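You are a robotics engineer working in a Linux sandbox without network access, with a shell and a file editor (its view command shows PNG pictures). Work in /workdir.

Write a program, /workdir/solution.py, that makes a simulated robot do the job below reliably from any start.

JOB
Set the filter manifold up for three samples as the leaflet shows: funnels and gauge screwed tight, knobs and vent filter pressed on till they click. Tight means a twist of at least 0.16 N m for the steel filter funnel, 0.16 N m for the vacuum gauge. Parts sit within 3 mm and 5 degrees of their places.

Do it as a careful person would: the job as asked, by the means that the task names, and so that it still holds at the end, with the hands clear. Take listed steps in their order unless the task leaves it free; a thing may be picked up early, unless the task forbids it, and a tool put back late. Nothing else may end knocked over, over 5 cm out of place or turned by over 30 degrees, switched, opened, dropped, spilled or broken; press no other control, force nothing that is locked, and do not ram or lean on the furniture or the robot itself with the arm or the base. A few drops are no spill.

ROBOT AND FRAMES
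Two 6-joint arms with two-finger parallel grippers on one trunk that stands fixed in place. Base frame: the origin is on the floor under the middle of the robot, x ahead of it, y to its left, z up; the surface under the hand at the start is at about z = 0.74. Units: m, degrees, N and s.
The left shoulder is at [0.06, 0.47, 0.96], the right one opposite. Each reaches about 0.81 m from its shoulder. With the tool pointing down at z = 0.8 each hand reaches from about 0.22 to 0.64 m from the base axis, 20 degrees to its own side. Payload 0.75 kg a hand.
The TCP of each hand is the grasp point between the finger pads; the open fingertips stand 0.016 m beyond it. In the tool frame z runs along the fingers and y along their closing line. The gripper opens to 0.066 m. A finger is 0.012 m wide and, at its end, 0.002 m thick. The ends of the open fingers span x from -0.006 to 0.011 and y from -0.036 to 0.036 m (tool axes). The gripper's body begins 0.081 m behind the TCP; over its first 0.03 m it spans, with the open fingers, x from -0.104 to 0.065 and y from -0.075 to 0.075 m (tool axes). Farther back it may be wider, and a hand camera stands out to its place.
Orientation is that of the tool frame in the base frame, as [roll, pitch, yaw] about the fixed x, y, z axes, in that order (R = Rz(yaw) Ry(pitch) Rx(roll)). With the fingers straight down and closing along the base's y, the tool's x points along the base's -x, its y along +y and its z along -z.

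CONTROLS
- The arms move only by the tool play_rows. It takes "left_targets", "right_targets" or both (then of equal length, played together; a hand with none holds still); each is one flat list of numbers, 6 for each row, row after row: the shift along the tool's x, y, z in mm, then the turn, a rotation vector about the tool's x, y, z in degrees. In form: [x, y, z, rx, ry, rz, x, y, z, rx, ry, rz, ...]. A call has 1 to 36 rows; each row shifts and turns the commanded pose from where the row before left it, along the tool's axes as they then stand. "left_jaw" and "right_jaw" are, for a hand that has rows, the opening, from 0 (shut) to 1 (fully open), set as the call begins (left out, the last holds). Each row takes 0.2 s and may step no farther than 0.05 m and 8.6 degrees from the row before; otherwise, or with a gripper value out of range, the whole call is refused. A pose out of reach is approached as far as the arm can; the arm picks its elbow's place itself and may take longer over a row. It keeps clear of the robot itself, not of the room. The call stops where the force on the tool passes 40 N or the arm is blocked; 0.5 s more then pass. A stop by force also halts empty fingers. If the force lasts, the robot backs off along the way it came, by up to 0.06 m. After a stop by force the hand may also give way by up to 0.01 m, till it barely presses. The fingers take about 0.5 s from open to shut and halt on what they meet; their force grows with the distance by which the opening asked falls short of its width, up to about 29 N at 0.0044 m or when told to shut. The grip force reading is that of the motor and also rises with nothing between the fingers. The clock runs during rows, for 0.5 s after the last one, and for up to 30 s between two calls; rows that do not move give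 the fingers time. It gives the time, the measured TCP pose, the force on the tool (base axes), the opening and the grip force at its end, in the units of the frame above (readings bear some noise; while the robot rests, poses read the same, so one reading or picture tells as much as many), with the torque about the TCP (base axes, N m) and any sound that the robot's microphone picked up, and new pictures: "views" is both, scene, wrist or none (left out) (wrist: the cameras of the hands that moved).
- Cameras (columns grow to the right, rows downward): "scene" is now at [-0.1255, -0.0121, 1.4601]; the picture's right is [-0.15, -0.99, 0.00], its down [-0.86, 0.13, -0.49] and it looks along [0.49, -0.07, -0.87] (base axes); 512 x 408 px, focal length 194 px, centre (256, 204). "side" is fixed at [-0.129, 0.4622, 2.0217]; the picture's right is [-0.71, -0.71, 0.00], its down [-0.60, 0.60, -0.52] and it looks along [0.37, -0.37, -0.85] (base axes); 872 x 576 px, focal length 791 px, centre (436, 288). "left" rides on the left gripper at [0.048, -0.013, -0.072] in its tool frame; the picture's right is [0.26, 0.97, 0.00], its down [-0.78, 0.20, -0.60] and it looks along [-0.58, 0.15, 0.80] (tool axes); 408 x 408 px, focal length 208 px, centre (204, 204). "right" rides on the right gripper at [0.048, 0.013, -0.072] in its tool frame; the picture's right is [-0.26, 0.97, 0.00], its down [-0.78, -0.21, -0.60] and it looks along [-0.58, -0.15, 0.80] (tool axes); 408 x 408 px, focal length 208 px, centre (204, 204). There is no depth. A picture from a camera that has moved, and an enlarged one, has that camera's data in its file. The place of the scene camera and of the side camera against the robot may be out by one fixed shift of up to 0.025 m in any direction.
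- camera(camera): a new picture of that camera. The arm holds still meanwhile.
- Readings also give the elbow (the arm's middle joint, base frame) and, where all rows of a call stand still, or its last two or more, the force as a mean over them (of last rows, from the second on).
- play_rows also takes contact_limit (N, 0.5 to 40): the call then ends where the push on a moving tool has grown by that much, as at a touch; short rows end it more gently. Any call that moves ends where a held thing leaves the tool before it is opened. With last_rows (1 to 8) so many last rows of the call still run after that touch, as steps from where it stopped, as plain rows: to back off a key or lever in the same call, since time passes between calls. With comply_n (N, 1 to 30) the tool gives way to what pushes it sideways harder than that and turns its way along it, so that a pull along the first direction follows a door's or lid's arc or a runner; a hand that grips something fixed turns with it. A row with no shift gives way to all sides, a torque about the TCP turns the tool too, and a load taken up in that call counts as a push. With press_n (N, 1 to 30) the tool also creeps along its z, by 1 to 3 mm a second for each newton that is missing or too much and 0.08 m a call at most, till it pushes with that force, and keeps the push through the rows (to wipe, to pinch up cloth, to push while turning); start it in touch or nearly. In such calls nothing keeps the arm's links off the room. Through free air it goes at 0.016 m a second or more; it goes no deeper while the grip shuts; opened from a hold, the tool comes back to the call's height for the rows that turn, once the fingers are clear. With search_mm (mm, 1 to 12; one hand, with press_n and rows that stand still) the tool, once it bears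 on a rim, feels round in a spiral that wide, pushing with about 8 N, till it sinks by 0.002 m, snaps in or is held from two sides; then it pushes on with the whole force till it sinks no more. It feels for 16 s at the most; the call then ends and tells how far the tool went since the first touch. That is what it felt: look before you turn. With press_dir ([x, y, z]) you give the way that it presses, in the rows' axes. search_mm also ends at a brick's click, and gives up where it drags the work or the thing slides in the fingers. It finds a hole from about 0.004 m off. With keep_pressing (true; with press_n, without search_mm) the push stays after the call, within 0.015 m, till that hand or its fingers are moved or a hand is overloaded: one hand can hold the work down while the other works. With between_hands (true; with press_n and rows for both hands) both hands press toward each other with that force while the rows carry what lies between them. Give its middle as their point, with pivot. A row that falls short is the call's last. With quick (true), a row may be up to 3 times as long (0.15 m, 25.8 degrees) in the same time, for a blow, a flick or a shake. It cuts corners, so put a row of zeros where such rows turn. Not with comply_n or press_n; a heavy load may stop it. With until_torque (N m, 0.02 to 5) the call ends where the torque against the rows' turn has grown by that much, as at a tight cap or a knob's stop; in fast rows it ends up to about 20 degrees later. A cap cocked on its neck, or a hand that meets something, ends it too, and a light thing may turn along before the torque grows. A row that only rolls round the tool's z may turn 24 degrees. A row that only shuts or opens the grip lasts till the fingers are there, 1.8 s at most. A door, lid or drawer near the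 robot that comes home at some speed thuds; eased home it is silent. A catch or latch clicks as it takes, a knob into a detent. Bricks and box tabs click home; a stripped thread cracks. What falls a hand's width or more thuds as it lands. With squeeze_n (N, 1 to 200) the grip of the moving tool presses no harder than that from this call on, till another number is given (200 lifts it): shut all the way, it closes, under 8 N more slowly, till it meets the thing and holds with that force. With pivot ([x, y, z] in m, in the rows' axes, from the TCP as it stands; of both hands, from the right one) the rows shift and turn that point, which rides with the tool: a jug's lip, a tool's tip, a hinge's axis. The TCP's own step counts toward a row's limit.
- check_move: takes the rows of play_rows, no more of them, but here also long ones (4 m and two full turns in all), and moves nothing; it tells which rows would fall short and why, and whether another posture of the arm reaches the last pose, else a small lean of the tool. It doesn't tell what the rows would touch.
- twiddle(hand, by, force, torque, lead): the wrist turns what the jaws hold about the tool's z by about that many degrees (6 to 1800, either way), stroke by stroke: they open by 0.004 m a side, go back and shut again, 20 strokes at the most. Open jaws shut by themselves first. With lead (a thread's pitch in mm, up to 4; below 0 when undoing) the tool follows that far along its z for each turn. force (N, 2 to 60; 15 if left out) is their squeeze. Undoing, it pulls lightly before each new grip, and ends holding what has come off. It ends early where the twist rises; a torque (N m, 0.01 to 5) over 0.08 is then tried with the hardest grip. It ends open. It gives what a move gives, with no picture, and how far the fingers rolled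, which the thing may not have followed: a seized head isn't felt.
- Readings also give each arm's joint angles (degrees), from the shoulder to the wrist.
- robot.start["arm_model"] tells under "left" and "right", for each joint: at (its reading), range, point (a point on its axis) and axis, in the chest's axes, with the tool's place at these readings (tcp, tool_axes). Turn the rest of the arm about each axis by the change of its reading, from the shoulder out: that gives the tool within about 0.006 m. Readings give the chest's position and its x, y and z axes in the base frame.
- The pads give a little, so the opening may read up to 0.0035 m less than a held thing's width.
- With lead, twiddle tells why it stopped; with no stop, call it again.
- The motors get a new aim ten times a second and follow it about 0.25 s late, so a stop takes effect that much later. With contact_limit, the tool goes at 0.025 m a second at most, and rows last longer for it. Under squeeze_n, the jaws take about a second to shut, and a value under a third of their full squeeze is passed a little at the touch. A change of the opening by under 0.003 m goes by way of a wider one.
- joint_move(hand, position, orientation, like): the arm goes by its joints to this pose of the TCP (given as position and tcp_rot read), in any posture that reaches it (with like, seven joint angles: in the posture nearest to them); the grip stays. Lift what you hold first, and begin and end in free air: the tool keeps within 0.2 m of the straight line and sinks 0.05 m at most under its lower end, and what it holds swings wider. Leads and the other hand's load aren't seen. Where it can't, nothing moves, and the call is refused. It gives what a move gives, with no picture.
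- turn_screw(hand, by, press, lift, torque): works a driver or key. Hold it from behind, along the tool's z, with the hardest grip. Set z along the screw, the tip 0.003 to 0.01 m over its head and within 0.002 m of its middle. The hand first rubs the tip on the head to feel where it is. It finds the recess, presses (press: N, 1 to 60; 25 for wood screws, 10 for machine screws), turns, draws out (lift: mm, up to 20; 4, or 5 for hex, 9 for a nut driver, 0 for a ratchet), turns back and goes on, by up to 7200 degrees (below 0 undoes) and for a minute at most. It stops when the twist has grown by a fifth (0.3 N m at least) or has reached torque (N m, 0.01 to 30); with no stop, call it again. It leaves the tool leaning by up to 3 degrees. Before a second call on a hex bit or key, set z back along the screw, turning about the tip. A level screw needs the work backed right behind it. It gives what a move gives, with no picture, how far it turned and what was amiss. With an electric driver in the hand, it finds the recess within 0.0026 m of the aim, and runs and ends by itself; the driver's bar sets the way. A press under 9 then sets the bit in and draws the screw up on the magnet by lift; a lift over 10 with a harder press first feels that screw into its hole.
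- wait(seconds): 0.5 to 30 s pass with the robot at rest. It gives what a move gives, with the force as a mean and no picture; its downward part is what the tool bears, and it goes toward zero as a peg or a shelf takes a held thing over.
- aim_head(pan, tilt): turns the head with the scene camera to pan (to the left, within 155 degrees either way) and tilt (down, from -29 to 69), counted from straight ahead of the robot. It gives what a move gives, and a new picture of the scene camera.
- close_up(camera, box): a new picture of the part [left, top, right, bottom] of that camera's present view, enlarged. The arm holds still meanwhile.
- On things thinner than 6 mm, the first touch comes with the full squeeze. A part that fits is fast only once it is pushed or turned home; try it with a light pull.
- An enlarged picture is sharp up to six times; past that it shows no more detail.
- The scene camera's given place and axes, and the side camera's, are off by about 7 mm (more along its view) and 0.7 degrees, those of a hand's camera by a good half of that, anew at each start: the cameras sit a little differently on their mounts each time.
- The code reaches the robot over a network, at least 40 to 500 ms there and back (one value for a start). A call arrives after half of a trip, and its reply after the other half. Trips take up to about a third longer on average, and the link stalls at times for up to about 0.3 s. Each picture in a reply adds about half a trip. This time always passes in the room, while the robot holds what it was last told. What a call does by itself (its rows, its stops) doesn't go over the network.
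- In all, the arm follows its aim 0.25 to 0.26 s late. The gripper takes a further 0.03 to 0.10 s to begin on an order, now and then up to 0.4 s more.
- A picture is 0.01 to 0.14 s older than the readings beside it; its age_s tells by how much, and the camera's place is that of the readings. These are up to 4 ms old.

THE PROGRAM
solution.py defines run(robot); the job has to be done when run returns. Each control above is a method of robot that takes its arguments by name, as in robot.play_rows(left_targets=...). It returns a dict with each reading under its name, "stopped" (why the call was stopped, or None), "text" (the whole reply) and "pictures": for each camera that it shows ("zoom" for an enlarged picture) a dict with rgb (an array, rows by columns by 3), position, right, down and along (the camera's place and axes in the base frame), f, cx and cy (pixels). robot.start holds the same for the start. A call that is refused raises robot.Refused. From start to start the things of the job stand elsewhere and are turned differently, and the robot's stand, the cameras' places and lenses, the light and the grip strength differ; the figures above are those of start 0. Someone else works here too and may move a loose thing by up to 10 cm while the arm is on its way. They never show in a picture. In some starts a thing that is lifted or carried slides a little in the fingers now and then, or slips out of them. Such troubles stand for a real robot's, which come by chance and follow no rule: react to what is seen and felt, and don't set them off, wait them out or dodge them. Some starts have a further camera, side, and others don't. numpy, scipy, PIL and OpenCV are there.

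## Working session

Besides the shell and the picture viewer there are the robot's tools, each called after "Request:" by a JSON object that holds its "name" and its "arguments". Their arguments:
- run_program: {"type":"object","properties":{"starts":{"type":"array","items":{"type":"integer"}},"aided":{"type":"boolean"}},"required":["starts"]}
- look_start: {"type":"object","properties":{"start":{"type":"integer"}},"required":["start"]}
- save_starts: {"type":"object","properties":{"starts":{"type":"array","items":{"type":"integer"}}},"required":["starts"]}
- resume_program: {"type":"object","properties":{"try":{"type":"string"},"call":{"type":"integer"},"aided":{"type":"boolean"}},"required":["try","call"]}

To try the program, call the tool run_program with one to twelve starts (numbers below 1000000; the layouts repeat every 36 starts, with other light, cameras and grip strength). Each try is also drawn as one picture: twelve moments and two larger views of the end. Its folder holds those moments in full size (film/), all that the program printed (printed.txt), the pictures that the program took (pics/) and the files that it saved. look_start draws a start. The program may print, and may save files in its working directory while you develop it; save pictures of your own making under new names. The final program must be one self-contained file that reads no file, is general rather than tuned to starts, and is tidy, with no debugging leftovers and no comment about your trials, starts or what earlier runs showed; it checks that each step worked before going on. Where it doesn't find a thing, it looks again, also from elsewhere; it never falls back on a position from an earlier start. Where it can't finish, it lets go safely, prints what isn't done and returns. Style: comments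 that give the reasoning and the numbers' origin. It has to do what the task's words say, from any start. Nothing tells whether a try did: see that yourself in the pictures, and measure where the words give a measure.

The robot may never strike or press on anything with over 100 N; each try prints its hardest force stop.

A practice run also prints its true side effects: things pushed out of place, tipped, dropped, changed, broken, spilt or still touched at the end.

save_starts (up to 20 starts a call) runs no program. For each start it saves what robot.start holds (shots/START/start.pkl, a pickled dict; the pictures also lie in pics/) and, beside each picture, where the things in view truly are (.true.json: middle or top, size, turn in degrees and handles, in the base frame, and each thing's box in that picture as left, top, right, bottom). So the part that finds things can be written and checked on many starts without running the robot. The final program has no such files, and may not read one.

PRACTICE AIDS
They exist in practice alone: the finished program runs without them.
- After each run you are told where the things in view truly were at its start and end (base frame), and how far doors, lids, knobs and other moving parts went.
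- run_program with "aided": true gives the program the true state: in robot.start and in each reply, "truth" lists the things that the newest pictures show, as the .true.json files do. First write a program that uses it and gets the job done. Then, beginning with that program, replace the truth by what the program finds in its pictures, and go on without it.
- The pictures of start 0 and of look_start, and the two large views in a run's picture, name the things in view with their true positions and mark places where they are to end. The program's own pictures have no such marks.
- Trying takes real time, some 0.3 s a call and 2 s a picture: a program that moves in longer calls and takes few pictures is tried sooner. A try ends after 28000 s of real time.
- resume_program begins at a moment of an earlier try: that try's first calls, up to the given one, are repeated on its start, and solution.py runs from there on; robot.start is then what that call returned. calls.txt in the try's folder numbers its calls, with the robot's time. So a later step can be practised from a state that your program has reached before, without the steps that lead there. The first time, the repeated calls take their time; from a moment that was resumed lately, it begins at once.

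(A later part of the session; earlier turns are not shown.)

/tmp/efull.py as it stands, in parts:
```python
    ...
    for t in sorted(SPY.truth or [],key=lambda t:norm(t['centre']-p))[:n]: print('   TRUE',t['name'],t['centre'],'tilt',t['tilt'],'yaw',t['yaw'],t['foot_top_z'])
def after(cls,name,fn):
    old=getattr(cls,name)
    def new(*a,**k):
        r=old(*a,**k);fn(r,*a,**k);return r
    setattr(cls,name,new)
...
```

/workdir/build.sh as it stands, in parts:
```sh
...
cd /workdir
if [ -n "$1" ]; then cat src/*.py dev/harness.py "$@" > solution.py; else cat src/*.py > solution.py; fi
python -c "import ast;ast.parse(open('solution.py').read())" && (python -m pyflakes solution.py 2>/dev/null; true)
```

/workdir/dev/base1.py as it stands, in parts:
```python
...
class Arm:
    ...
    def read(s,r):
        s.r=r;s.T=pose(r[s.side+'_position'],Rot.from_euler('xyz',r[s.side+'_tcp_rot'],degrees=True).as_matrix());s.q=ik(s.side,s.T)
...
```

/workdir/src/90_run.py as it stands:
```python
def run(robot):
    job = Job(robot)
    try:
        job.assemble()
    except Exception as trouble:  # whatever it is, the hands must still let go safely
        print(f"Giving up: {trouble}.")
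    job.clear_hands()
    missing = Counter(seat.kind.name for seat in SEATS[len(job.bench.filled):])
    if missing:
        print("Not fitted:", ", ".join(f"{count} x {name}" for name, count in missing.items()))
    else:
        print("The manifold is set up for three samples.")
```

```bash
cd /workdir; python - <<'E'
s=open('dev/harness.py').read()
s=s.replace("""def after(cls,name,fn):
    old=getattr(cls,name)
""","""def after(cls,name,fn):
    old=getattr(cls,name)
    if isinstance(cls.__dict__[name],staticmethod): old=(lambda f:lambda self,*a,**k:f(*a,**k))(old)
""")
open('dev/harness.py','w').write(s)
E
./build.sh dev/e8.py; cp solution.py /tmp/efull.py; cat src/00_head.py src/10_geometry.py src/40_things.py src/70_job.py src/90_run.py | cut -c1-200 | head -c 29000
```

```text
"""Sets the filter manifold up for three samples, in the order of its leaflet.

The parts fit with about a millimetre to spare, while the hands truly lie several
millimetres and degrees from where they are read. So all fine work goes by sight:

* The scene camera finds the manifold and the loose parts, by colour and outline.
* Before each grip and each seat, models of the part, the load and the manifold are
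  fitted to the edges in the hand camera's picture. The fits also teach each arm
  how its readings err.
* Knobs and vent filter are pressed till they click, gauge and funnels are turned
  till the twist rises, and each part is looked at on its seat before the next.
* If a part has been moved, has slipped or sits badly, the table is searched anew,
  what has fallen over is stood up, and the step is done again.

Lengths are in metres and angles in degrees, unless marked as mm. Poses are 4 x 4
matrices.
"""

from collections import Counter, namedtuple
from contextlib import suppress
from functools import cached_property
from itertools import islice, product

import cv2
import numpy as np
from numpy.linalg import norm
from scipy.linalg import block_diag
from scipy.spatial import ConvexHull
from scipy.spatial.distance import cdist
from scipy.spatial.transform import Rotation


class Trouble(Exception):
    """A step did not work; it may be tried again."""


# --------------------------------------------------------------------------
# Poses
# --------------------------------------------------------------------------

MM = 0.001
X, Y, Z = np.eye(3)
HERE = np.eye(4)


def turn(axis, degrees):
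    return cv2.Rodrigues(np.radians(degrees) * axis)[0]


def pose(position=(0, 0, 0), rotation=None):
    T = np.eye(4)
    T[:3, 3] = position
    if rotation is not None:
        T[:3, :3] = rotation
    return T


def inv(T):
    return pose(-T[:3, :3].T @ T[:3, 3], T[:3, :3].T)


def apply(T, points):
    return np.asarray(points) @ T[:3, :3].T + T[:3, 3]


def to_pose(step):
    """The pose of a step: three shifts (m) and a rotation vector (rad)."""
    return pose(step[:3], Rotation.from_rotvec(step[3:]).as_matrix())


def to_step(T):
    return np.r_[T[:3, 3], Rotation.from_matrix(T[:3, :3]).as_rotvec()]


def raised(T, height):
    return pose(Z * height) @ T


def unit(v):
    return v / (np.linalg.norm(v, axis=-1, keepdims=True) + 1e-12)


def lean(T):
    """Degrees between the z axis of a pose and that of its frame."""
    return np.degrees(np.arccos(np.clip(T[2, 2], -1, 1)))


def swing(a, b):
    """The least rotation that takes direction a to direction b."""
    axis = np.cross(a, b)
    return turn(unit(axis), np.degrees(np.arctan2(norm(axis), a @ b)))


def levelled(T, height):
    """The pose set upright at a height."""
    return pose((*T[:2, 3], height), swing(T[:3, 2], Z) @ T[:3, :3])


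def carry(T):
    """Maps a small step in the frame T to the same step in T's parent."""
    A = np.zeros((6, 6))
    A[:3, :3] = A[3:, 3:] = T[:3, :3]
    A[:3, 3:] = np.cross(T[:3, 3], T[:3, :3].T).T
    return A


def spread(mm, degrees, about=None):
    """Covariance of a small step, from its deviations along/about the axes."""
    s = np.r_[np.ones(3) * mm * MM, np.ones(3) * np.radians(degrees)]
    A = np.eye(6) if about is None else carry(about)
    return A @ np.diag(s ** 2) @ A.T


# --------------------------------------------------------------------------
# The things of the job. Sizes (mm) are measured on their outlines in close-ups.
# --------------------------------------------------------------------------

# From the robot's description; the shoulder is the left one, and the reach leaves the elbow a little bent.
TABLE = 0.74
SHOULDER = np.array([0.06, 0.47, 0.96])
REACH = 0.78
FULLY_OPEN = 0.066


class Kind:
    """A kind of part, with its origin in the middle of its underside.

    tip: how high the fingertips stand when they hold it; width: the grip there.
    band: the height at which the fingers hold it when they come from the side.
    paint: rings (radius, height, colour) by which it is told from the others.
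    sure: the score from which a sighting of it standing leaves no doubt.
    falls: the tilts at which it may lie once it has fallen; a flat part leans on a neighbour.
    fixing: "laid", "pressed" or "screwed"; turns: the length of its thread.
    """

    def __init__(self, name, profile, circles=(), *, tip, width, band, paint,
                 sure=0.38, falls=(15, 30, 50), fixing="laid", turns=0):
        self.name, self.tip, self.width, self.band = name, tip * MM, width * MM, band * MM
        self.paint, self.sure, self.falls, self.fixing, self.turns = paint, sure, falls, fixing, turns
        self.shape = [Turned(profile, circles)]
        self.radius, self.height = np.max(profile, 0) * MM
        self.middle, self.extent = Z * self.height / 2, np.hypot(self.radius, self.height / 2)

    def resting(self, place, tilt, heading):
        """Its pose with its middle over a place on the table and its top tilted to that heading."""
        R = turn(Z, heading) @ turn(Y, tilt)
        lowest = (self.shape[0].profile @ R[2, ::2]).min()
        return pose((*(place - R @ self.middle)[:2], TABLE - lowest), R)


# From afar a knob on its side looks much like one that stands, hence its high bar.
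KNOB = Kind("valve knob", [(11.3, 0), (11.7, 17.5)],
            tip=3, width=24, band=9, paint=[(2, 18, "yellow"), (8, 18, "yellow")],
            sure=0.8, falls=(90, 180), fixing="pressed")
GAUGE = Kind("vacuum gauge", [(7, 0), (7, 14), (21.8, 14), (21.8, 29.6), (19.2, 31.2)],
             tip=7, width=44, band=21, paint=[(8, 31.2, "white"), (16, 31.2, "white"), (21.8, 25, "black")],
             falls=(52, 90, 180), fixing="screwed", turns=3)
VENT = Kind("vent filter", [(7.6, 0), (7.6, 12), (16, 12), (16, 20), (3.6, 20), (3.6, 28)],
            tip=7, width=32, band=16, paint=[(7, 20, "white"), (13, 20, "white")],
            falls=(57, 90, 147), fixing="pressed")
SUPPORT = Kind("filter support", [(22, 0), (22, 9), (18, 9), (18, 12), (16.75, 13)],
               tip=1.5, width=44, band=5, paint=[(5, 13, "grey"), (14, 13, "grey"), (20.3, 10, "not green")])
HOLDER = Kind("membrane holder", [(22, 0), (22, 11)], [(18.6, 11)],
              tip=2.5, width=44, band=6, paint=[(20.3, 11, "green"), (9, 11, "white")])
RING = Kind("seal ring", [(17.5, 0), (17.5, 3.9), (22, 3.9), (22, 11)], [(13.7, 11)],
            tip=5, width=44, band=8, paint=[(16, 11, "red"), (20, 11, "red")])
FUNNEL = Kind("funnel", [(28.5, 0), (28.5, 17.3), (28.3, 38.2), (22.4, 43.7), (28, 79), (28, 92)],
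              [(25.1, 92)], tip=68, width=56, band=28, paint=[(16, 92, "black"), (28.5, 8, "black")],
              falls=(90,), fixing="screwed", turns=2)
LID = Kind("funnel lid", [(22, 0), (22, 5), (28, 5), (28, 8.3), (7.35, 10.4), (8.3, 24.5), (7.1, 26)],
           tip=13, width=16, band=19, paint=[(4, 26, "black"), (17, 9.5, "steel")])

# The manifold's origin is on the table under its middle station; its valves
# point to -x and its hose nipple to -y.
STATIONS = (95, 0, -95)
DISC_TOP, VALVE_X, VALVE_TOP, PORT_Y, PORT_TOP = 66, -56, 40, 163, 58


def manifold_shape():
    """A tube with a disc and a valve at each station, and a port and a foot at each end."""
    shape = [Turned([(15, -187), (15, 187)], at=(0, 0, 30), axis=Y, ends=False)]
    for y in STATIONS:
        disc = [(23.7, -15.5), (23.7, 0), (7, 0)]
        shape += [Turned(disc + [(7, 4.1), (6, 5.1)], disc + [(3.8, 5.1)], (0, y, DISC_TOP), ends=False),
                  Turned([(11, -24), (11, 0), (4, 0), (4, 8.6)], at=(VALVE_X, y, VALVE_TOP)),
                  Turned([(5.6, VALVE_X), (5.6, 0)], at=(0, y, 31.5), axis=X, ends=False)]
    foot = [(-68, 4), (-68, 15.4), (-22, 51.5), (22, 51.5), (68, 15.4), (68, 4)]
    lines = [(k + i, k + (i + 1) % 6) for k in (0, 6) for i in range(6)] + [(i, i + 6) for i in range(6)]
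    for side, radius, height in ((1, 3.1, 9), (-1, 4, 7)):
        port = [(10, -27.5), (10, 0), (radius, 0), (radius, height)]
        shape += [Turned(port, at=(0, side * PORT_Y, PORT_TOP)),
                  Block([(x, side * y, z) for y in (187, 202.4) for x, z in foot], lines)]
    return shape


MANIFOLD = manifold_shape()


def fingers(opening):
    """The two wedge-shaped fingers in the tool frame, each with its wider root."""
    wedge = [(9.14, 0, 16.25), (-0.91, 0, 16), (8.86, 2.17, 16.25), (-25.96, 6.8, -55),
             (20.46, 25.52, -40), (20.09, 5.36, -40), (-25.96, 20, -55)]
    root = [(x, y, z) for y in (6.5, 28) for x, z in ((20, -40), (27, -48), (27, -56), (-26, -56))]
    out = Y * (opening / MM / 2 + 0.23)
    return [Block((corners + out) * (1, side, 1), lines) for side in (1, -1)
            for corners, lines in ((wedge, [(0, 1), (1, 3), (2, 4), (0, 5)]), (root, []))]


# --------------------------------------------------------------------------
# The job
# --------------------------------------------------------------------------

# The task asks for 0.16 N m. The joints' friction shows in the reading by up to 0.1, so
# that FIRM proves it; the thread's end stop reads above HARD.
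FIRM, HARD = 0.25, 0.45
# With this squeeze (N) the pads slip at about HARD, so that they can't strip a thread.
TURNING_GRIP = 18
# A load is looked at so high over its place: near enough to see both, yet clear if it has slid.
HOVER = 0.022
ATTEMPTS = 7  # for each seat


class Job:
    def __init__(self, robot):
        self.robot = robot
        self.bench = Bench(robot)
        self.left, self.right = self.arms = Arm(robot, "left"), Arm(robot, "right")
        self.tried, self.failed = [], []  # the grips of this attempt at a seat, and of those before

    def assemble(self):
        self.prepare()
        for seat in SEATS:
            self.failed = []
            for attempt in range(ATTEMPTS):
                self.tried = []
                try:
                    if attempt:
                        self.survey(seat, attempt)
                    self.install(seat)
                    break
                except (Trouble, self.robot.Refused) as trouble:
                    print(f"Setback: {trouble}.")
                    self.failed += self.tried
                    self.clear_hands()
            else:
                raise Trouble(f"the {seat.kind.name} could not be fitted")

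    def prepare(self):
        for arm in self.arms:
            arm.set_aim(arm.parked)
        self.bench.locate()
        # Each hand looks at the manifold from its own side, well above the funnels.
        self.calibrate(self.left, (-0.1, 0.27, 0.2), yaw=-75)
        self.calibrate(self.right, (-0.08, -0.08, 0.18), yaw=45)
        self.sweep()

    def install(self, seat):
        """Fills a seat, or goes on with the part that is on it already."""
        kind, begun = seat.kind, False
        if self.bench.unchecked:
            grip = cheapest(self.puts(seat))
            self.pick(self.bench.unchecked, grip)
            self.bench.unchecked = None
            # What may have caught on its thread or stem must not be pulled off again.
            begun = kind.fixing != "laid" and self.offset(grip.arm, seat)[2] < seat.thread + 3 * MM
        else:
            grip = self.fetch(seat)
            self.tried.append(grip)
        arm = grip.arm
        arm.heard = ""
        if not begun:
            self.lower(arm, seat, grip.yaw)
        try:
            if kind.fixing == "pressed":
                self.press_home(arm, seat)
            if kind.fixing == "screwed":
                self.screw_home(arm, seat, grip, begun)
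        finally:
            self.let_go(arm)
            self.sight_seat(arm, seat, expected=True)
        self.inspect(arm, seat)

    def inspect(self, arm, seat):
        """Counts a seat as done if its part is seen within the task's 3 mm and 5 degrees."""
        bench, kind = self.bench, seat.kind
        if not bench.unchecked:
            raise Trouble(f"the {kind.name} is not seen on its seat")
        off = inv(bench.place(seat)) @ bench.unchecked.pose
        if norm(apply(off, kind.middle) - kind.middle) > 3 * MM or lean(off) > 5:
            raise Trouble(f"the {kind.name} does not sit right")
        if kind.fixing == "pressed" and arm.click == "pop":
            raise Trouble(f"the {kind.name} has popped loose")
        bench.loose.remove(bench.unchecked)
        bench.filled.append(seat)
        bench.unchecked = None

    # ---- Getting about

    def travel(self, arm, goal, opening=None):
        other = self.left if arm is self.right else self.right
        # Only one arm at a time may be swung toward the middle.
        if other.q[0] * other.sign < -12 and goal[0] * arm.sign < -12:
            self.park(other)
        arm.follow(route(arm, goal, opening or 0, self.bench.posts(), self.bench.edge), opening=opening)

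    def park(self, arm):
        if norm(arm.q - arm.parked) > 5:
            self.travel(arm, arm.parked)

    def clear_hands(self):
        """Puts down what the hands still hold and parks them; after a stop, once more."""
        for arm, _ in product(self.arms, range(2)):
            try:
                if arm.load:
                    self.put_aside(arm)
                self.park(arm)
            except (Trouble, self.robot.Refused) as trouble:
                print(f"Setback: {trouble}.")

    # ---- Looking. At its true pose, half or more of a thing's edges are found; by chance, a third at most.

    def calibrate(self, arm, place, yaw):
        """Finds how a hand's camera sits, and by the manifold how far the arm's readings are out."""
        first = View(self.robot.start["pictures"][arm.side])
        for shift, more in ((0, 0), (0.04, 25), (-0.02, -25)):
            lookout = pose(place + (X - Z) * shift, turn(Z, yaw + more) @ DOWN)
            self.travel(arm, arm.joints(self.bench.manifold @ lookout), FULLY_OPEN)
            view = arm.view()
            with suppress(Trouble):
                arm.find_camera([first, view])
                self.sight_manifold(arm, view, tries=200)
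                return
        raise Trouble(f"the {arm.side} camera does not show the fingers and the manifold")

    def survey(self, seat, attempt):
        """After a setback anything may have moved: searches the table and the seat anew."""
        bench, kind = self.bench, seat.kind
        views = bench.close_ups()
        bench.follow_manifold(views)
        expected, bench.unchecked = bool(bench.unchecked), None
        bench.looks, bench.found = [], []
        bench.scan(views, bench.camera)
        if kind in bench.take_stock():
            _, arm, tilt, yaw = cheapest(self.puts(seat))
            above = raised(bench.place(seat), seat.entry + kind.height - kind.tip + 0.02)
            self.travel(arm, arm.joints(tool_for(above, yaw, grip_pose(kind, tilt))), open_for(kind))
            self.sight_seat(arm, seat, expected)
        self.sweep(aside=(-0.09, 0, 0.09)[attempt % 3])
        bench.find_fallen()

    def sweep(self, aside=0):
        """Looks with the hands for what the scene camera doesn't show, first under the plate's edge.
        From 21 cm up, these pictures overlap and cover the arms' reach."""
        near, far = product([0.26], (-0.68, -0.38, -0.1, 0.2)), product([0.46], (0.15, -0.25, -0.65))
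        for x, y in (*near, *far):
            if not self.bench.take_stock():
                return
            arm = self.left if y > 0 else self.right
            lookout = pose((x, y + aside, TABLE + 0.21) + arm.errors[:3], DOWN)
            self.travel(arm, arm.joints(lookout), FULLY_OPEN)
            self.bench.scan([arm.view()], arm.camera, [(fingers(arm.opening), arm.tool)])
        self.bench.take_stock()

    def sight_manifold(self, arm, view, tries=30, shaken=False):
        """Finds the hand's place against the manifold. That stands loose, so tightening may shift it."""
        bench = self.bench
        for doubt, count in ((sliding(3, 1) if shaken else sliding(0.3, 0.05), tries), (sliding(12, 4), 200)):
            f = arm.sight(view, bench.assembly(), bench.manifold, doubt, bench.loose_things(), count)
            if f.share > 0.42:
                bench.manifold = levelled(arm.learn(f, bench.manifold, doubt), TABLE)
                return
        raise Trouble(f"the {arm.side} camera does not show the manifold")

    def sight_part(self, arm, part, tries, least):
        """Finds a part from close by; the scene camera places it to about 5 mm."""
        doubt = lying(part.kind, part.pose, 5) if part.fallen else sliding(5)
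        others = self.bench.fixed_things() + self.bench.loose_things(but=part)
        f = arm.sight(arm.view(), [(part.kind.shape, HERE)], part.pose, doubt, others, tries)
        if f.share < least:
            raise Trouble(f"the {part.kind.name} is not where it was")
        part.pose = arm.learn(f, part.pose, doubt)

    @staticmethod
    def sight_load(arm, view):
        """Finds how the load sits in the fingers; if it has slid, by a wider search."""
        kind = arm.load.kind
        pads = pose(apply(inv(arm.held), Z * 0.01))

        def look(held, aside, down, degrees, tries):
            # The pads leave it free only to slide between them and to swing about their closing line.
            cov = spread((aside, 0.4, down), (1, degrees, 0.3), pads)
            return fit(view, [(kind.shape, HERE)], inv(arm.mount) @ held, cov, arm.screens([])[:1], tries)

        f = look(arm.held, 1.5, 1.5, 3, tries=12)
        if f.share < 0.55 or f.surprise > 2:
            f = max(f, look(arm.held @ pose(-6 * MM * Z), 3, 7, 6, tries=90), key=lambda f: f.share)
        if f.share < 0.4 and arm.load.fallen:
            # Held from the side, its weight may have swung it far.
            swung = [pads @ pose(rotation=turn(Y, angle)) @ inv(pads) for angle in range(-60, 61, 10)]
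            f = max((look(arm.held @ T, 4, 4, 4, tries=40) for T in swung), key=lambda f: f.share)
        if f.share < 0.4 or arm.opening < kind.width / 2:
            raise Trouble(f"the {kind.name} has slipped")
        arm.held = arm.mount @ f.T

    def sight_seat(self, arm, seat, expected):
        """Looks whether a part is on this seat, and how; it becomes the unchecked one."""
        bench, kind, view = self.bench, seat.kind, arm.view()
        part = Part(kind, bench.place(seat))
        bench.loose.append(part)
        self.sight_manifold(arm, view, shaken=kind.fixing == "screwed")

        def look(height, cov, tries):
            guess = inv(arm.camera) @ raised(bench.place(seat), height)
            return fit(view, [(kind.shape, HERE)], guess, cov, arm.screens([]), tries)

        f, perched = look(0, spread(1.5, 2), tries=6), look(4 * MM, spread(3, 5), tries=60)
        if perched.share > f.share + 0.1:
            f = perched
        # Its outline is like that of the part beneath, so where no hand has left it, the colour must agree.
        proven = f.share > 0.45 and paint_share(view, kind, f.T, arm.screens([])) > 0.3
        if proven or (expected and f.share > 0.35):
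            part.pose, bench.unchecked = arm.camera @ f.T, part
        else:
            bench.loose.remove(part)

    # ---- Planning

    def varied(self, options):
        """Makes grips like those that failed dearer, so that the next attempt has another view."""
        def likeness(grip):
            return sum((g.yaw - grip.yaw + 40) % 360 < 80 for g in self.failed if g.arm is grip.arm)

        return [grip._replace(cost=grip.cost + 0.7 * likeness(grip)) for grip in options]

    def grips_at(self, part, T):
        return grips(self.arms, part.kind, T, self.bench.posts(but=part), rise=0.04)

    def puts(self, seat):
        """The grips at a seat. An upright hand works most exactly, and screwing wants long strokes."""
        bench, kind = self.bench, seat.kind
        puts = grips(self.arms, kind, bench.place(seat), bench.posts(but=bench.unchecked), seat.entry + 0.02)
        if not puts:
            raise Trouble(f"no hand can reach the seat of the {kind.name}")
        puts = [g._replace(cost=g.cost + (g.tilt / 20) ** 2) for g in self.varied(puts)]
        if kind.fixing == "screwed":
            for i, g in enumerate(puts):
                low, high = stroke(puts, g)
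                short = 60 / (g.yaw - low + 15) + 300 / (high - low + 1)
                puts[i] = g._replace(cost=g.cost + (g.tilt / 15) ** 2 + short)
        return puts

    def best_view(self, arm, seat):
        """Of the grips at a seat that suit the load, the one from which the camera sees the manifold best.
        Near edges count most, and the tube's flanks not at all: they say nothing about places along it."""
        found = []
        for grip in alike(self.puts(seat), arm.grip):
            T = inv(tool_for(raised(seat.pose, seat.entry), grip.yaw, arm.held) @ arm.mount)
            points, ways = outline(arm.last_view, self.bench.assembly(), T, arm.screens([]), pixels=8)
            worth = np.sum((0.15 / apply(T, points[abs(ways[:, 1]) < 0.999])[:, 2]) ** 2)
            found.append(grip._replace(cost=grip.cost + 25 / np.sqrt(worth + 1)))
        if not found:
            raise Trouble(f"the {seat.kind.name} can't be seated in this grip")
        return cheapest(found)

    def spots(self, part, take, put):
        """Free spots of the table, 6 cm apart. First come those that have room, keep
        off the edge and are within easy reach, about 0.5 m, for the hands of both grips."""
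        bench, posts = self.bench, self.bench.posts(but=part)
        xs = np.arange(bench.edge + 0.04, bench.manifold[0, 3] + 0.16, 0.01)
        spots = np.array(list(product(xs, bench.manifold[1, 3] + np.arange(-0.45, 0.45, 0.01), [TABLE])))
        room = (cdist(spots[:, :2], posts[:, :2]) - posts[:, 2]).min(1) - part.kind.radius
        first, second = [norm(spots[:, :2] - grip.arm.shoulder[:2], axis=1) for grip in (take, put)]
        worth = np.minimum(room, 0.1 if part.fallen else 0.05)
        worth -= 0.4 * np.maximum(bench.edge + 0.08 - spots[:, 0], 0)
        worth -= np.maximum(second - 0.54, 0) + 0.1 * abs(first - 0.5)
        worth -= np.maximum(first - 0.56 - HAND * np.sin(np.radians(abs(take.tilt))), 0) / 2
        worth[room < 0.015] = -np.inf
        while np.isfinite(worth.max()):
            spot = spots[worth.argmax()]
            worth[norm(spots - spot, axis=1) < 0.06] = -np.inf
            yield spot

    def via(self, part, takes, T, puts):
        """The way to get from one of the takes to one of the puts by putting the
        part down at T in between, as (cost, take, put, T); or None."""
        there = self.grips_at(part, T)
        first, second = cheapest(transfers(takes, there)), cheapest(transfers(there, puts))
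        return first and second and (first[0] + second[0], *first[1:], T)

    def relay(self, part, takes, puts):
        """The best of three such ways over free spots of the table."""
        spots = self.spots(part, cheapest(takes), cheapest(puts))
        return cheapest(islice(filter(None, (self.via(part, takes, pose(spot), puts) for spot in spots)), 3))

    def stand_up(self, part, takes):
        """The next move that rights a fallen part. The wrist can swing it upright
        only from some headings; from the others, it is laid round first."""
        ways = []
        for spot in islice(self.spots(part, cheapest(takes), cheapest(takes)), 6):
            upright = self.grips_at(part, pose(spot))
            ways += [(*way, pose(spot)) for way in transfers(takes, upright)]
            ways += [self.via(part, takes, part.kind.resting(spot, 90, heading), upright)
                     for heading in range(0, 360, 30)]
        return cheapest(filter(None, ways))

    def plan(self, kind, puts):
        """Which part to take, and how: (cost, take, put, spot, part). With a
        spot, it is to be put down there for the other hand or a better grip."""
        found = []
        for part in self.bench.loose:
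            if part.kind is kind and (takes := self.varied(self.grips_at(part, part.pose))):
                if part.fallen:
                    way = self.stand_up(part, takes)
                else:
                    found += [(*way, None, part) for way in transfers(takes, puts)]
                    # A relay adds two grips, of which each costs 1.6 at the least.
                    direct = found and cheapest(found)[0] <= cheapest(takes).cost + cheapest(puts).cost + 3.2
                    way = None if direct else self.relay(part, takes, puts)
                if way:
                    found.append((*way, part))
        if not found:
            raise Trouble(f"no {kind.name} is in sight and in reach")
        return cheapest(found)

    # ---- Taking and putting down

    def fetch(self, seat):
        """Gets a part for a seat into a hand that can fit it; gives the grip for that.
        Righting a part and handing it over take four moves at the most."""
        puts = self.puts(seat)
        for _ in range(5):
            _, take, put, spot, part = self.plan(seat.kind, puts)
            self.pick(part, take)
            if spot is None:
                return self.best_view(take.arm, seat)
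            self.put_down(take.arm, spot, put.yaw)
        raise Trouble(f"the {seat.kind.name} does not get within reach")

    def pick(self, part, grip):
        arm, kind = grip.arm, part.kind
        self.tried.append(grip)
        held = grip_pose(kind, grip.tilt)

        def grasp(height):
            return raised(tool_for(part.pose, grip.yaw, held), height)

        clear = depth(kind, grasp(0), held)
        self.travel(arm, arm.joints(grasp(clear + 0.02)), open_for(kind))
        self.sight_part(arm, part, tries=30, least=0.45)
        arm.follow(arm.line(grasp(clear + 8 * MM)) + arm.line(grasp(4 * MM), grasp(clear + 8 * MM)))
        # The second look is in the hand's shadow, where fewer edges show.
        self.sight_part(arm, part, tries=6, least=0.37)
        arm.steer(grasp(0), within=(1.5, 1))
        arm.held = inv(arm.tool) @ tool_for(part.pose, grip.yaw, HERE)
        arm.held[1, 3] = 0  # the fingers centre it
        arm.jaws(0)
        arm.load, arm.grip = part, grip
        if not arm.grips(kind):
            self.let_go(arm)
            raise Trouble(f"the fingers missed the {kind.name}")
        self.bench.loose.remove(part)

    def put_down(self, arm, spot, yaw):
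        part = arm.load
        self.travel(arm, arm.joints(tool_for(raised(spot, HOVER), yaw, arm.held)))
        self.sight_load(arm, arm.view())
        # The soft joints turn 2 mm too deep into a light touch.
        arm.move(tool_for(raised(spot, -2 * MM), yaw, arm.held), free=False)
        self.let_go(arm)
        part.pose = spot
        self.bench.loose.append(part)

    def put_aside(self, arm):
        """Lets a load down on a free spot by touch, since it may have slid by any amount."""
        try:
            arm.relax()
            if arm.opening > arm.load.kind.width / 2:
                way = self.relay(arm.load, [arm.grip], [arm.grip])
                put, spot = way[2:] if way else (arm.grip, arm.load.pose)
                self.travel(arm, arm.joints(tool_for(raised(spot, HOVER), put.yaw, arm.held)))
                arm.press(3, rows=10)
        finally:
            self.let_go(arm)

    @staticmethod
    def let_go(arm):
        """Opens the fingers and lifts them 15 mm clear of the part."""
        kind = arm.load.kind
        arm.jaws(open_for(kind))
        arm.load = None
        arm.follow(lifted(arm, arm.q, arm.tool[2, 3] + depth(kind, arm.tool, arm.held) + 0.015), free=False)

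    # ---- Fitting

    def offset(self, arm, seat):
        """Where the load is, counted from its seat."""
        return (inv(self.bench.place(seat)) @ arm.tool @ arm.held)[:3, 3]

    def lower(self, arm, seat, yaw):
        """Lines the load up over its seat by sight and lets it down. Load and manifold are found
        in one picture, so that the camera's errors cancel. If it lands on a rim, it is lifted again."""
        def goal(height):
            return tool_for(raised(self.bench.place(seat), height), yaw, arm.held)

        def look():
            view = arm.view()
            self.sight_load(arm, view)
            self.sight_manifold(arm, view)

        self.travel(arm, arm.joints(goal(seat.entry + HOVER)))
        for _ in range(3):
            look()
            arm.move(goal(seat.entry + 5 * MM))
            look()
            arm.steer(goal(seat.entry + 1.5 * MM), within=(0.9, 2))
            if seat.entry - seat.thread > 0.015:
                # On a funnel's long way down, the hand is lined up once more.
                arm.steer(goal(seat.thread + 5 * MM), within=(1, 2.5), free=False)
            if seat.kind.fixing == "laid":
                arm.steer(goal(0), within=(0.8, 1.2), free=False)
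            else:
                arm.move(goal(seat.thread - 2 * MM), free=False)
            if self.offset(arm, seat)[2] > seat.thread + 1.5 * MM:
         
```

```bash
cd /workdir; cat src/70_job.py src/90_run.py | tail -n 110; mkdir -p /tmp/rp; cd /tmp/rp; timeout 400 python /workdir/dev/replay.py /tmp/efull.py /workdir/runs/021_start87 2>&1 | grep -v '^$' | tail -15 | cut -c1-160
```

```text
        """Where the load is, counted from its seat."""
        return (inv(self.bench.place(seat)) @ arm.tool @ arm.held)[:3, 3]

    def lower(self, arm, seat, yaw):
        """Lines the load up over its seat by sight and lets it down. Load and manifold are found
        in one picture, so that the camera's errors cancel. If it lands on a rim, it is lifted again."""
        def goal(height):
            return tool_for(raised(self.bench.place(seat), height), yaw, arm.held)

        def look():
            view = arm.view()
            self.sight_load(arm, view)
            self.sight_manifold(arm, view)

        self.travel(arm, arm.joints(goal(seat.entry + HOVER)))
        for _ in range(3):
            look()
            arm.move(goal(seat.entry + 5 * MM))
            look()
            arm.steer(goal(seat.entry + 1.5 * MM), within=(0.9, 2))
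            if seat.entry - seat.thread > 0.015:
                # On a funnel's long way down, the hand is lined up once more.
                arm.steer(goal(seat.thread + 5 * MM), within=(1, 2.5), free=False)
            if seat.kind.fixing == "laid":
                arm.steer(goal(0), within=(0.8, 1.2), free=False)
            else:
                arm.move(goal(seat.thread - 2 * MM), free=False)
            if self.offset(arm, seat)[2] > seat.thread + 1.5 * MM:
                # A light push tells a rim from joints that merely stick.
                arm.press(5, rows=6)
            if self.offset(arm, seat)[2] < seat.thread + 2 * MM:
                return
            arm.move(goal(seat.entry + 0.012), free=False)
        raise Trouble(f"the {seat.kind.name} does not go onto its seat")

    @staticmethod
    def press_home(arm, seat):
        """Pushes ever harder till the click. The microphone can miss
        that; then a light pull tells whether the part is fast."""
        for newtons in (9, 13, 16):
            arm.press(newtons, rows=5)
            if arm.click == "snap":
                return
            home = arm.tool
            arm.move(raised(home, 4 * MM), free=False)
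            if arm.tool[2, 3] < home[2, 3] + 1.5 * MM:
                arm.relax()
                arm.heard = ""
                return
            arm.move(home, free=False)
        raise Trouble(f"the {seat.kind.name} does not click home")

    def screw_home(self, arm, seat, grip, begun):
        """Turns the load clockwise, stroke by stroke, till it is tight. The turn is
        about the thread's own axis, so that a tilted hand can do it too."""
        kind, axis = seat.kind, self.bench.place(seat)
        free = grips([arm], kind, axis, self.bench.posts(), seat.thread + 5 * MM, [grip.tilt])
        low, high = stroke(free, grip)
        yaw, whole = grip.yaw, 360 * kind.turns
        to_go = whole * np.clip(self.offset(arm, seat)[2] / seat.thread, 0, 1) if begun else whole

        def at(angle, left, lower=0):
            return tool_for(raised(axis, seat.thread * max(left, 0) / whole - lower), angle, arm.held)

        def turn_by(degrees, **options):
            """Bears down by 2 mm to keep the thread engaged; gives the degrees that the hand has turned."""
            steps = np.linspace(0, degrees, 2 + int(degrees / 7.1))[1:]
            aims, _ = arm.leads([arm.joints(at(yaw - step, to_go - step, 2 * MM)) for step in steps])
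            arm.rows(aims[1:], **options)
            return -np.degrees(to_step(inv(at(yaw, 0) @ arm.held) @ arm.tool @ arm.held)[5])

        arm.jaws(0, TURNING_GRIP)
        firm = 0  # the steps since the twist has passed FIRM
        for _ in range(300):
            if yaw - low < 7:
                arm.jaws(open_for(kind))
                arm.held = grip_pose(kind, grip.tilt)
                arm.follow([arm.joints(at(angle, to_go)) for angle in np.linspace(yaw, high, 60)])
                yaw = high
                arm.jaws(0, TURNING_GRIP)
            # Two turns too many mean that the thread has not caught.
            if to_go < -720 or not arm.grips(kind):
                break
            # A stop on torque comes up to 20 degrees late, so the end is felt for in single rows.
            if begun or firm or to_go < 40 or arm.reply["stopped"]:
                turned = turn_by(7)
            else:
                turned = turn_by(min(yaw - low, to_go - 28, 160), until_torque=FIRM)
            yaw, to_go = yaw - turned, to_go - turned
            # On a part that turns no more, the fingers slip or walk off sideways and drag the manifold.
            walked = norm(self.offset(arm, seat)[:2]) > 4 * MM
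            firm = firm + 1 if arm.twist > FIRM or (firm and (walked or to_go < 40)) else 0
            if (firm >= 2 and (walked or arm.twist > HARD)) or (firm >= 5 and arm.twist > FIRM):
                arm.relax()
                return
        raise Trouble(f"the {kind.name} does not get tight")


def run(robot):
    job = Job(robot)
    try:
        job.assemble()
    except Exception as trouble:  # whatever it is, the hands must still let go safely
        print(f"Giving up: {trouble}.")
    job.clear_hands()
    missing = Counter(seat.kind.name for seat in SEATS[len(job.bench.filled):])
    if missing:
        print("Not fitted:", ", ".join(f"{count} x {name}" for name, count in missing.items()))
    else:
        print("The manifold is set up for three samples.")
   #83 fit look gauge sh 0.75 n 163 sur 1.0 [ 0.6  0.3 -0.3  0.9 -0.3  0. ]
   #83 fit sight_manifold  sh 0.80 n 308 sur 1.8 [ 2.3 -1.1 -0.8 -0.  -0.1  0.1]
   #85 fit look gauge sh 0.77 n 167 sur 0.3 [ 0.1  0.1  0.   0.2 -0.3  0. ]
   #85 fit sight_manifold  sh 0.80 n 281 sur 0.8 [-0.3 -0.2 -0.2 -0.   0.1 -0.1]
#88 t=0 LOWERED gauge off [0.1 0.2 4.6] lean 0.1 w 42.3 g 26 F [-1.3, -1.8, 3.0] tw -0.06
#116 t=0 SCREWED off [1.2 0.  1.5] lean 0.2 w 42.8 g 15 F [-0.7, 0.6, 0.6] tw -0.04
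   #119 fit sight_manifold  sh 0.75 n 385 sur 0.6 [-0.6  1.3 -0.3 -0.  -0.   0.1]
   #119 fit inspect gauge sh 0.87 n 145 sur 0.3 [ 0.1 -0.3 -0.1 -0.3  0.2 -0. ]
   #119 fit perched gauge sh 0.86 n 143 sur 1.3 [ 0.1 -0.3 -4.  -0.3  0.3 -0.4]
   fit paint gauge 0.036458332
#119 t=0 PLAN vent cost 4.2 R0 yaw -60->90 [ 651.  -437.1]  
   #121 fit sight_part vent sh 0.81 n 84 sur 1.5 [ 0.7  3.3  1.5  0.  -0.   0. ]
   #123 fit sight_part vent sh 0.85 n 115 sur 0.5 [ 0.1 -0.3 -0.1  0.1  0.   0. ]
   PLAN view yaw 90 cost 3.8
diverged 127
```

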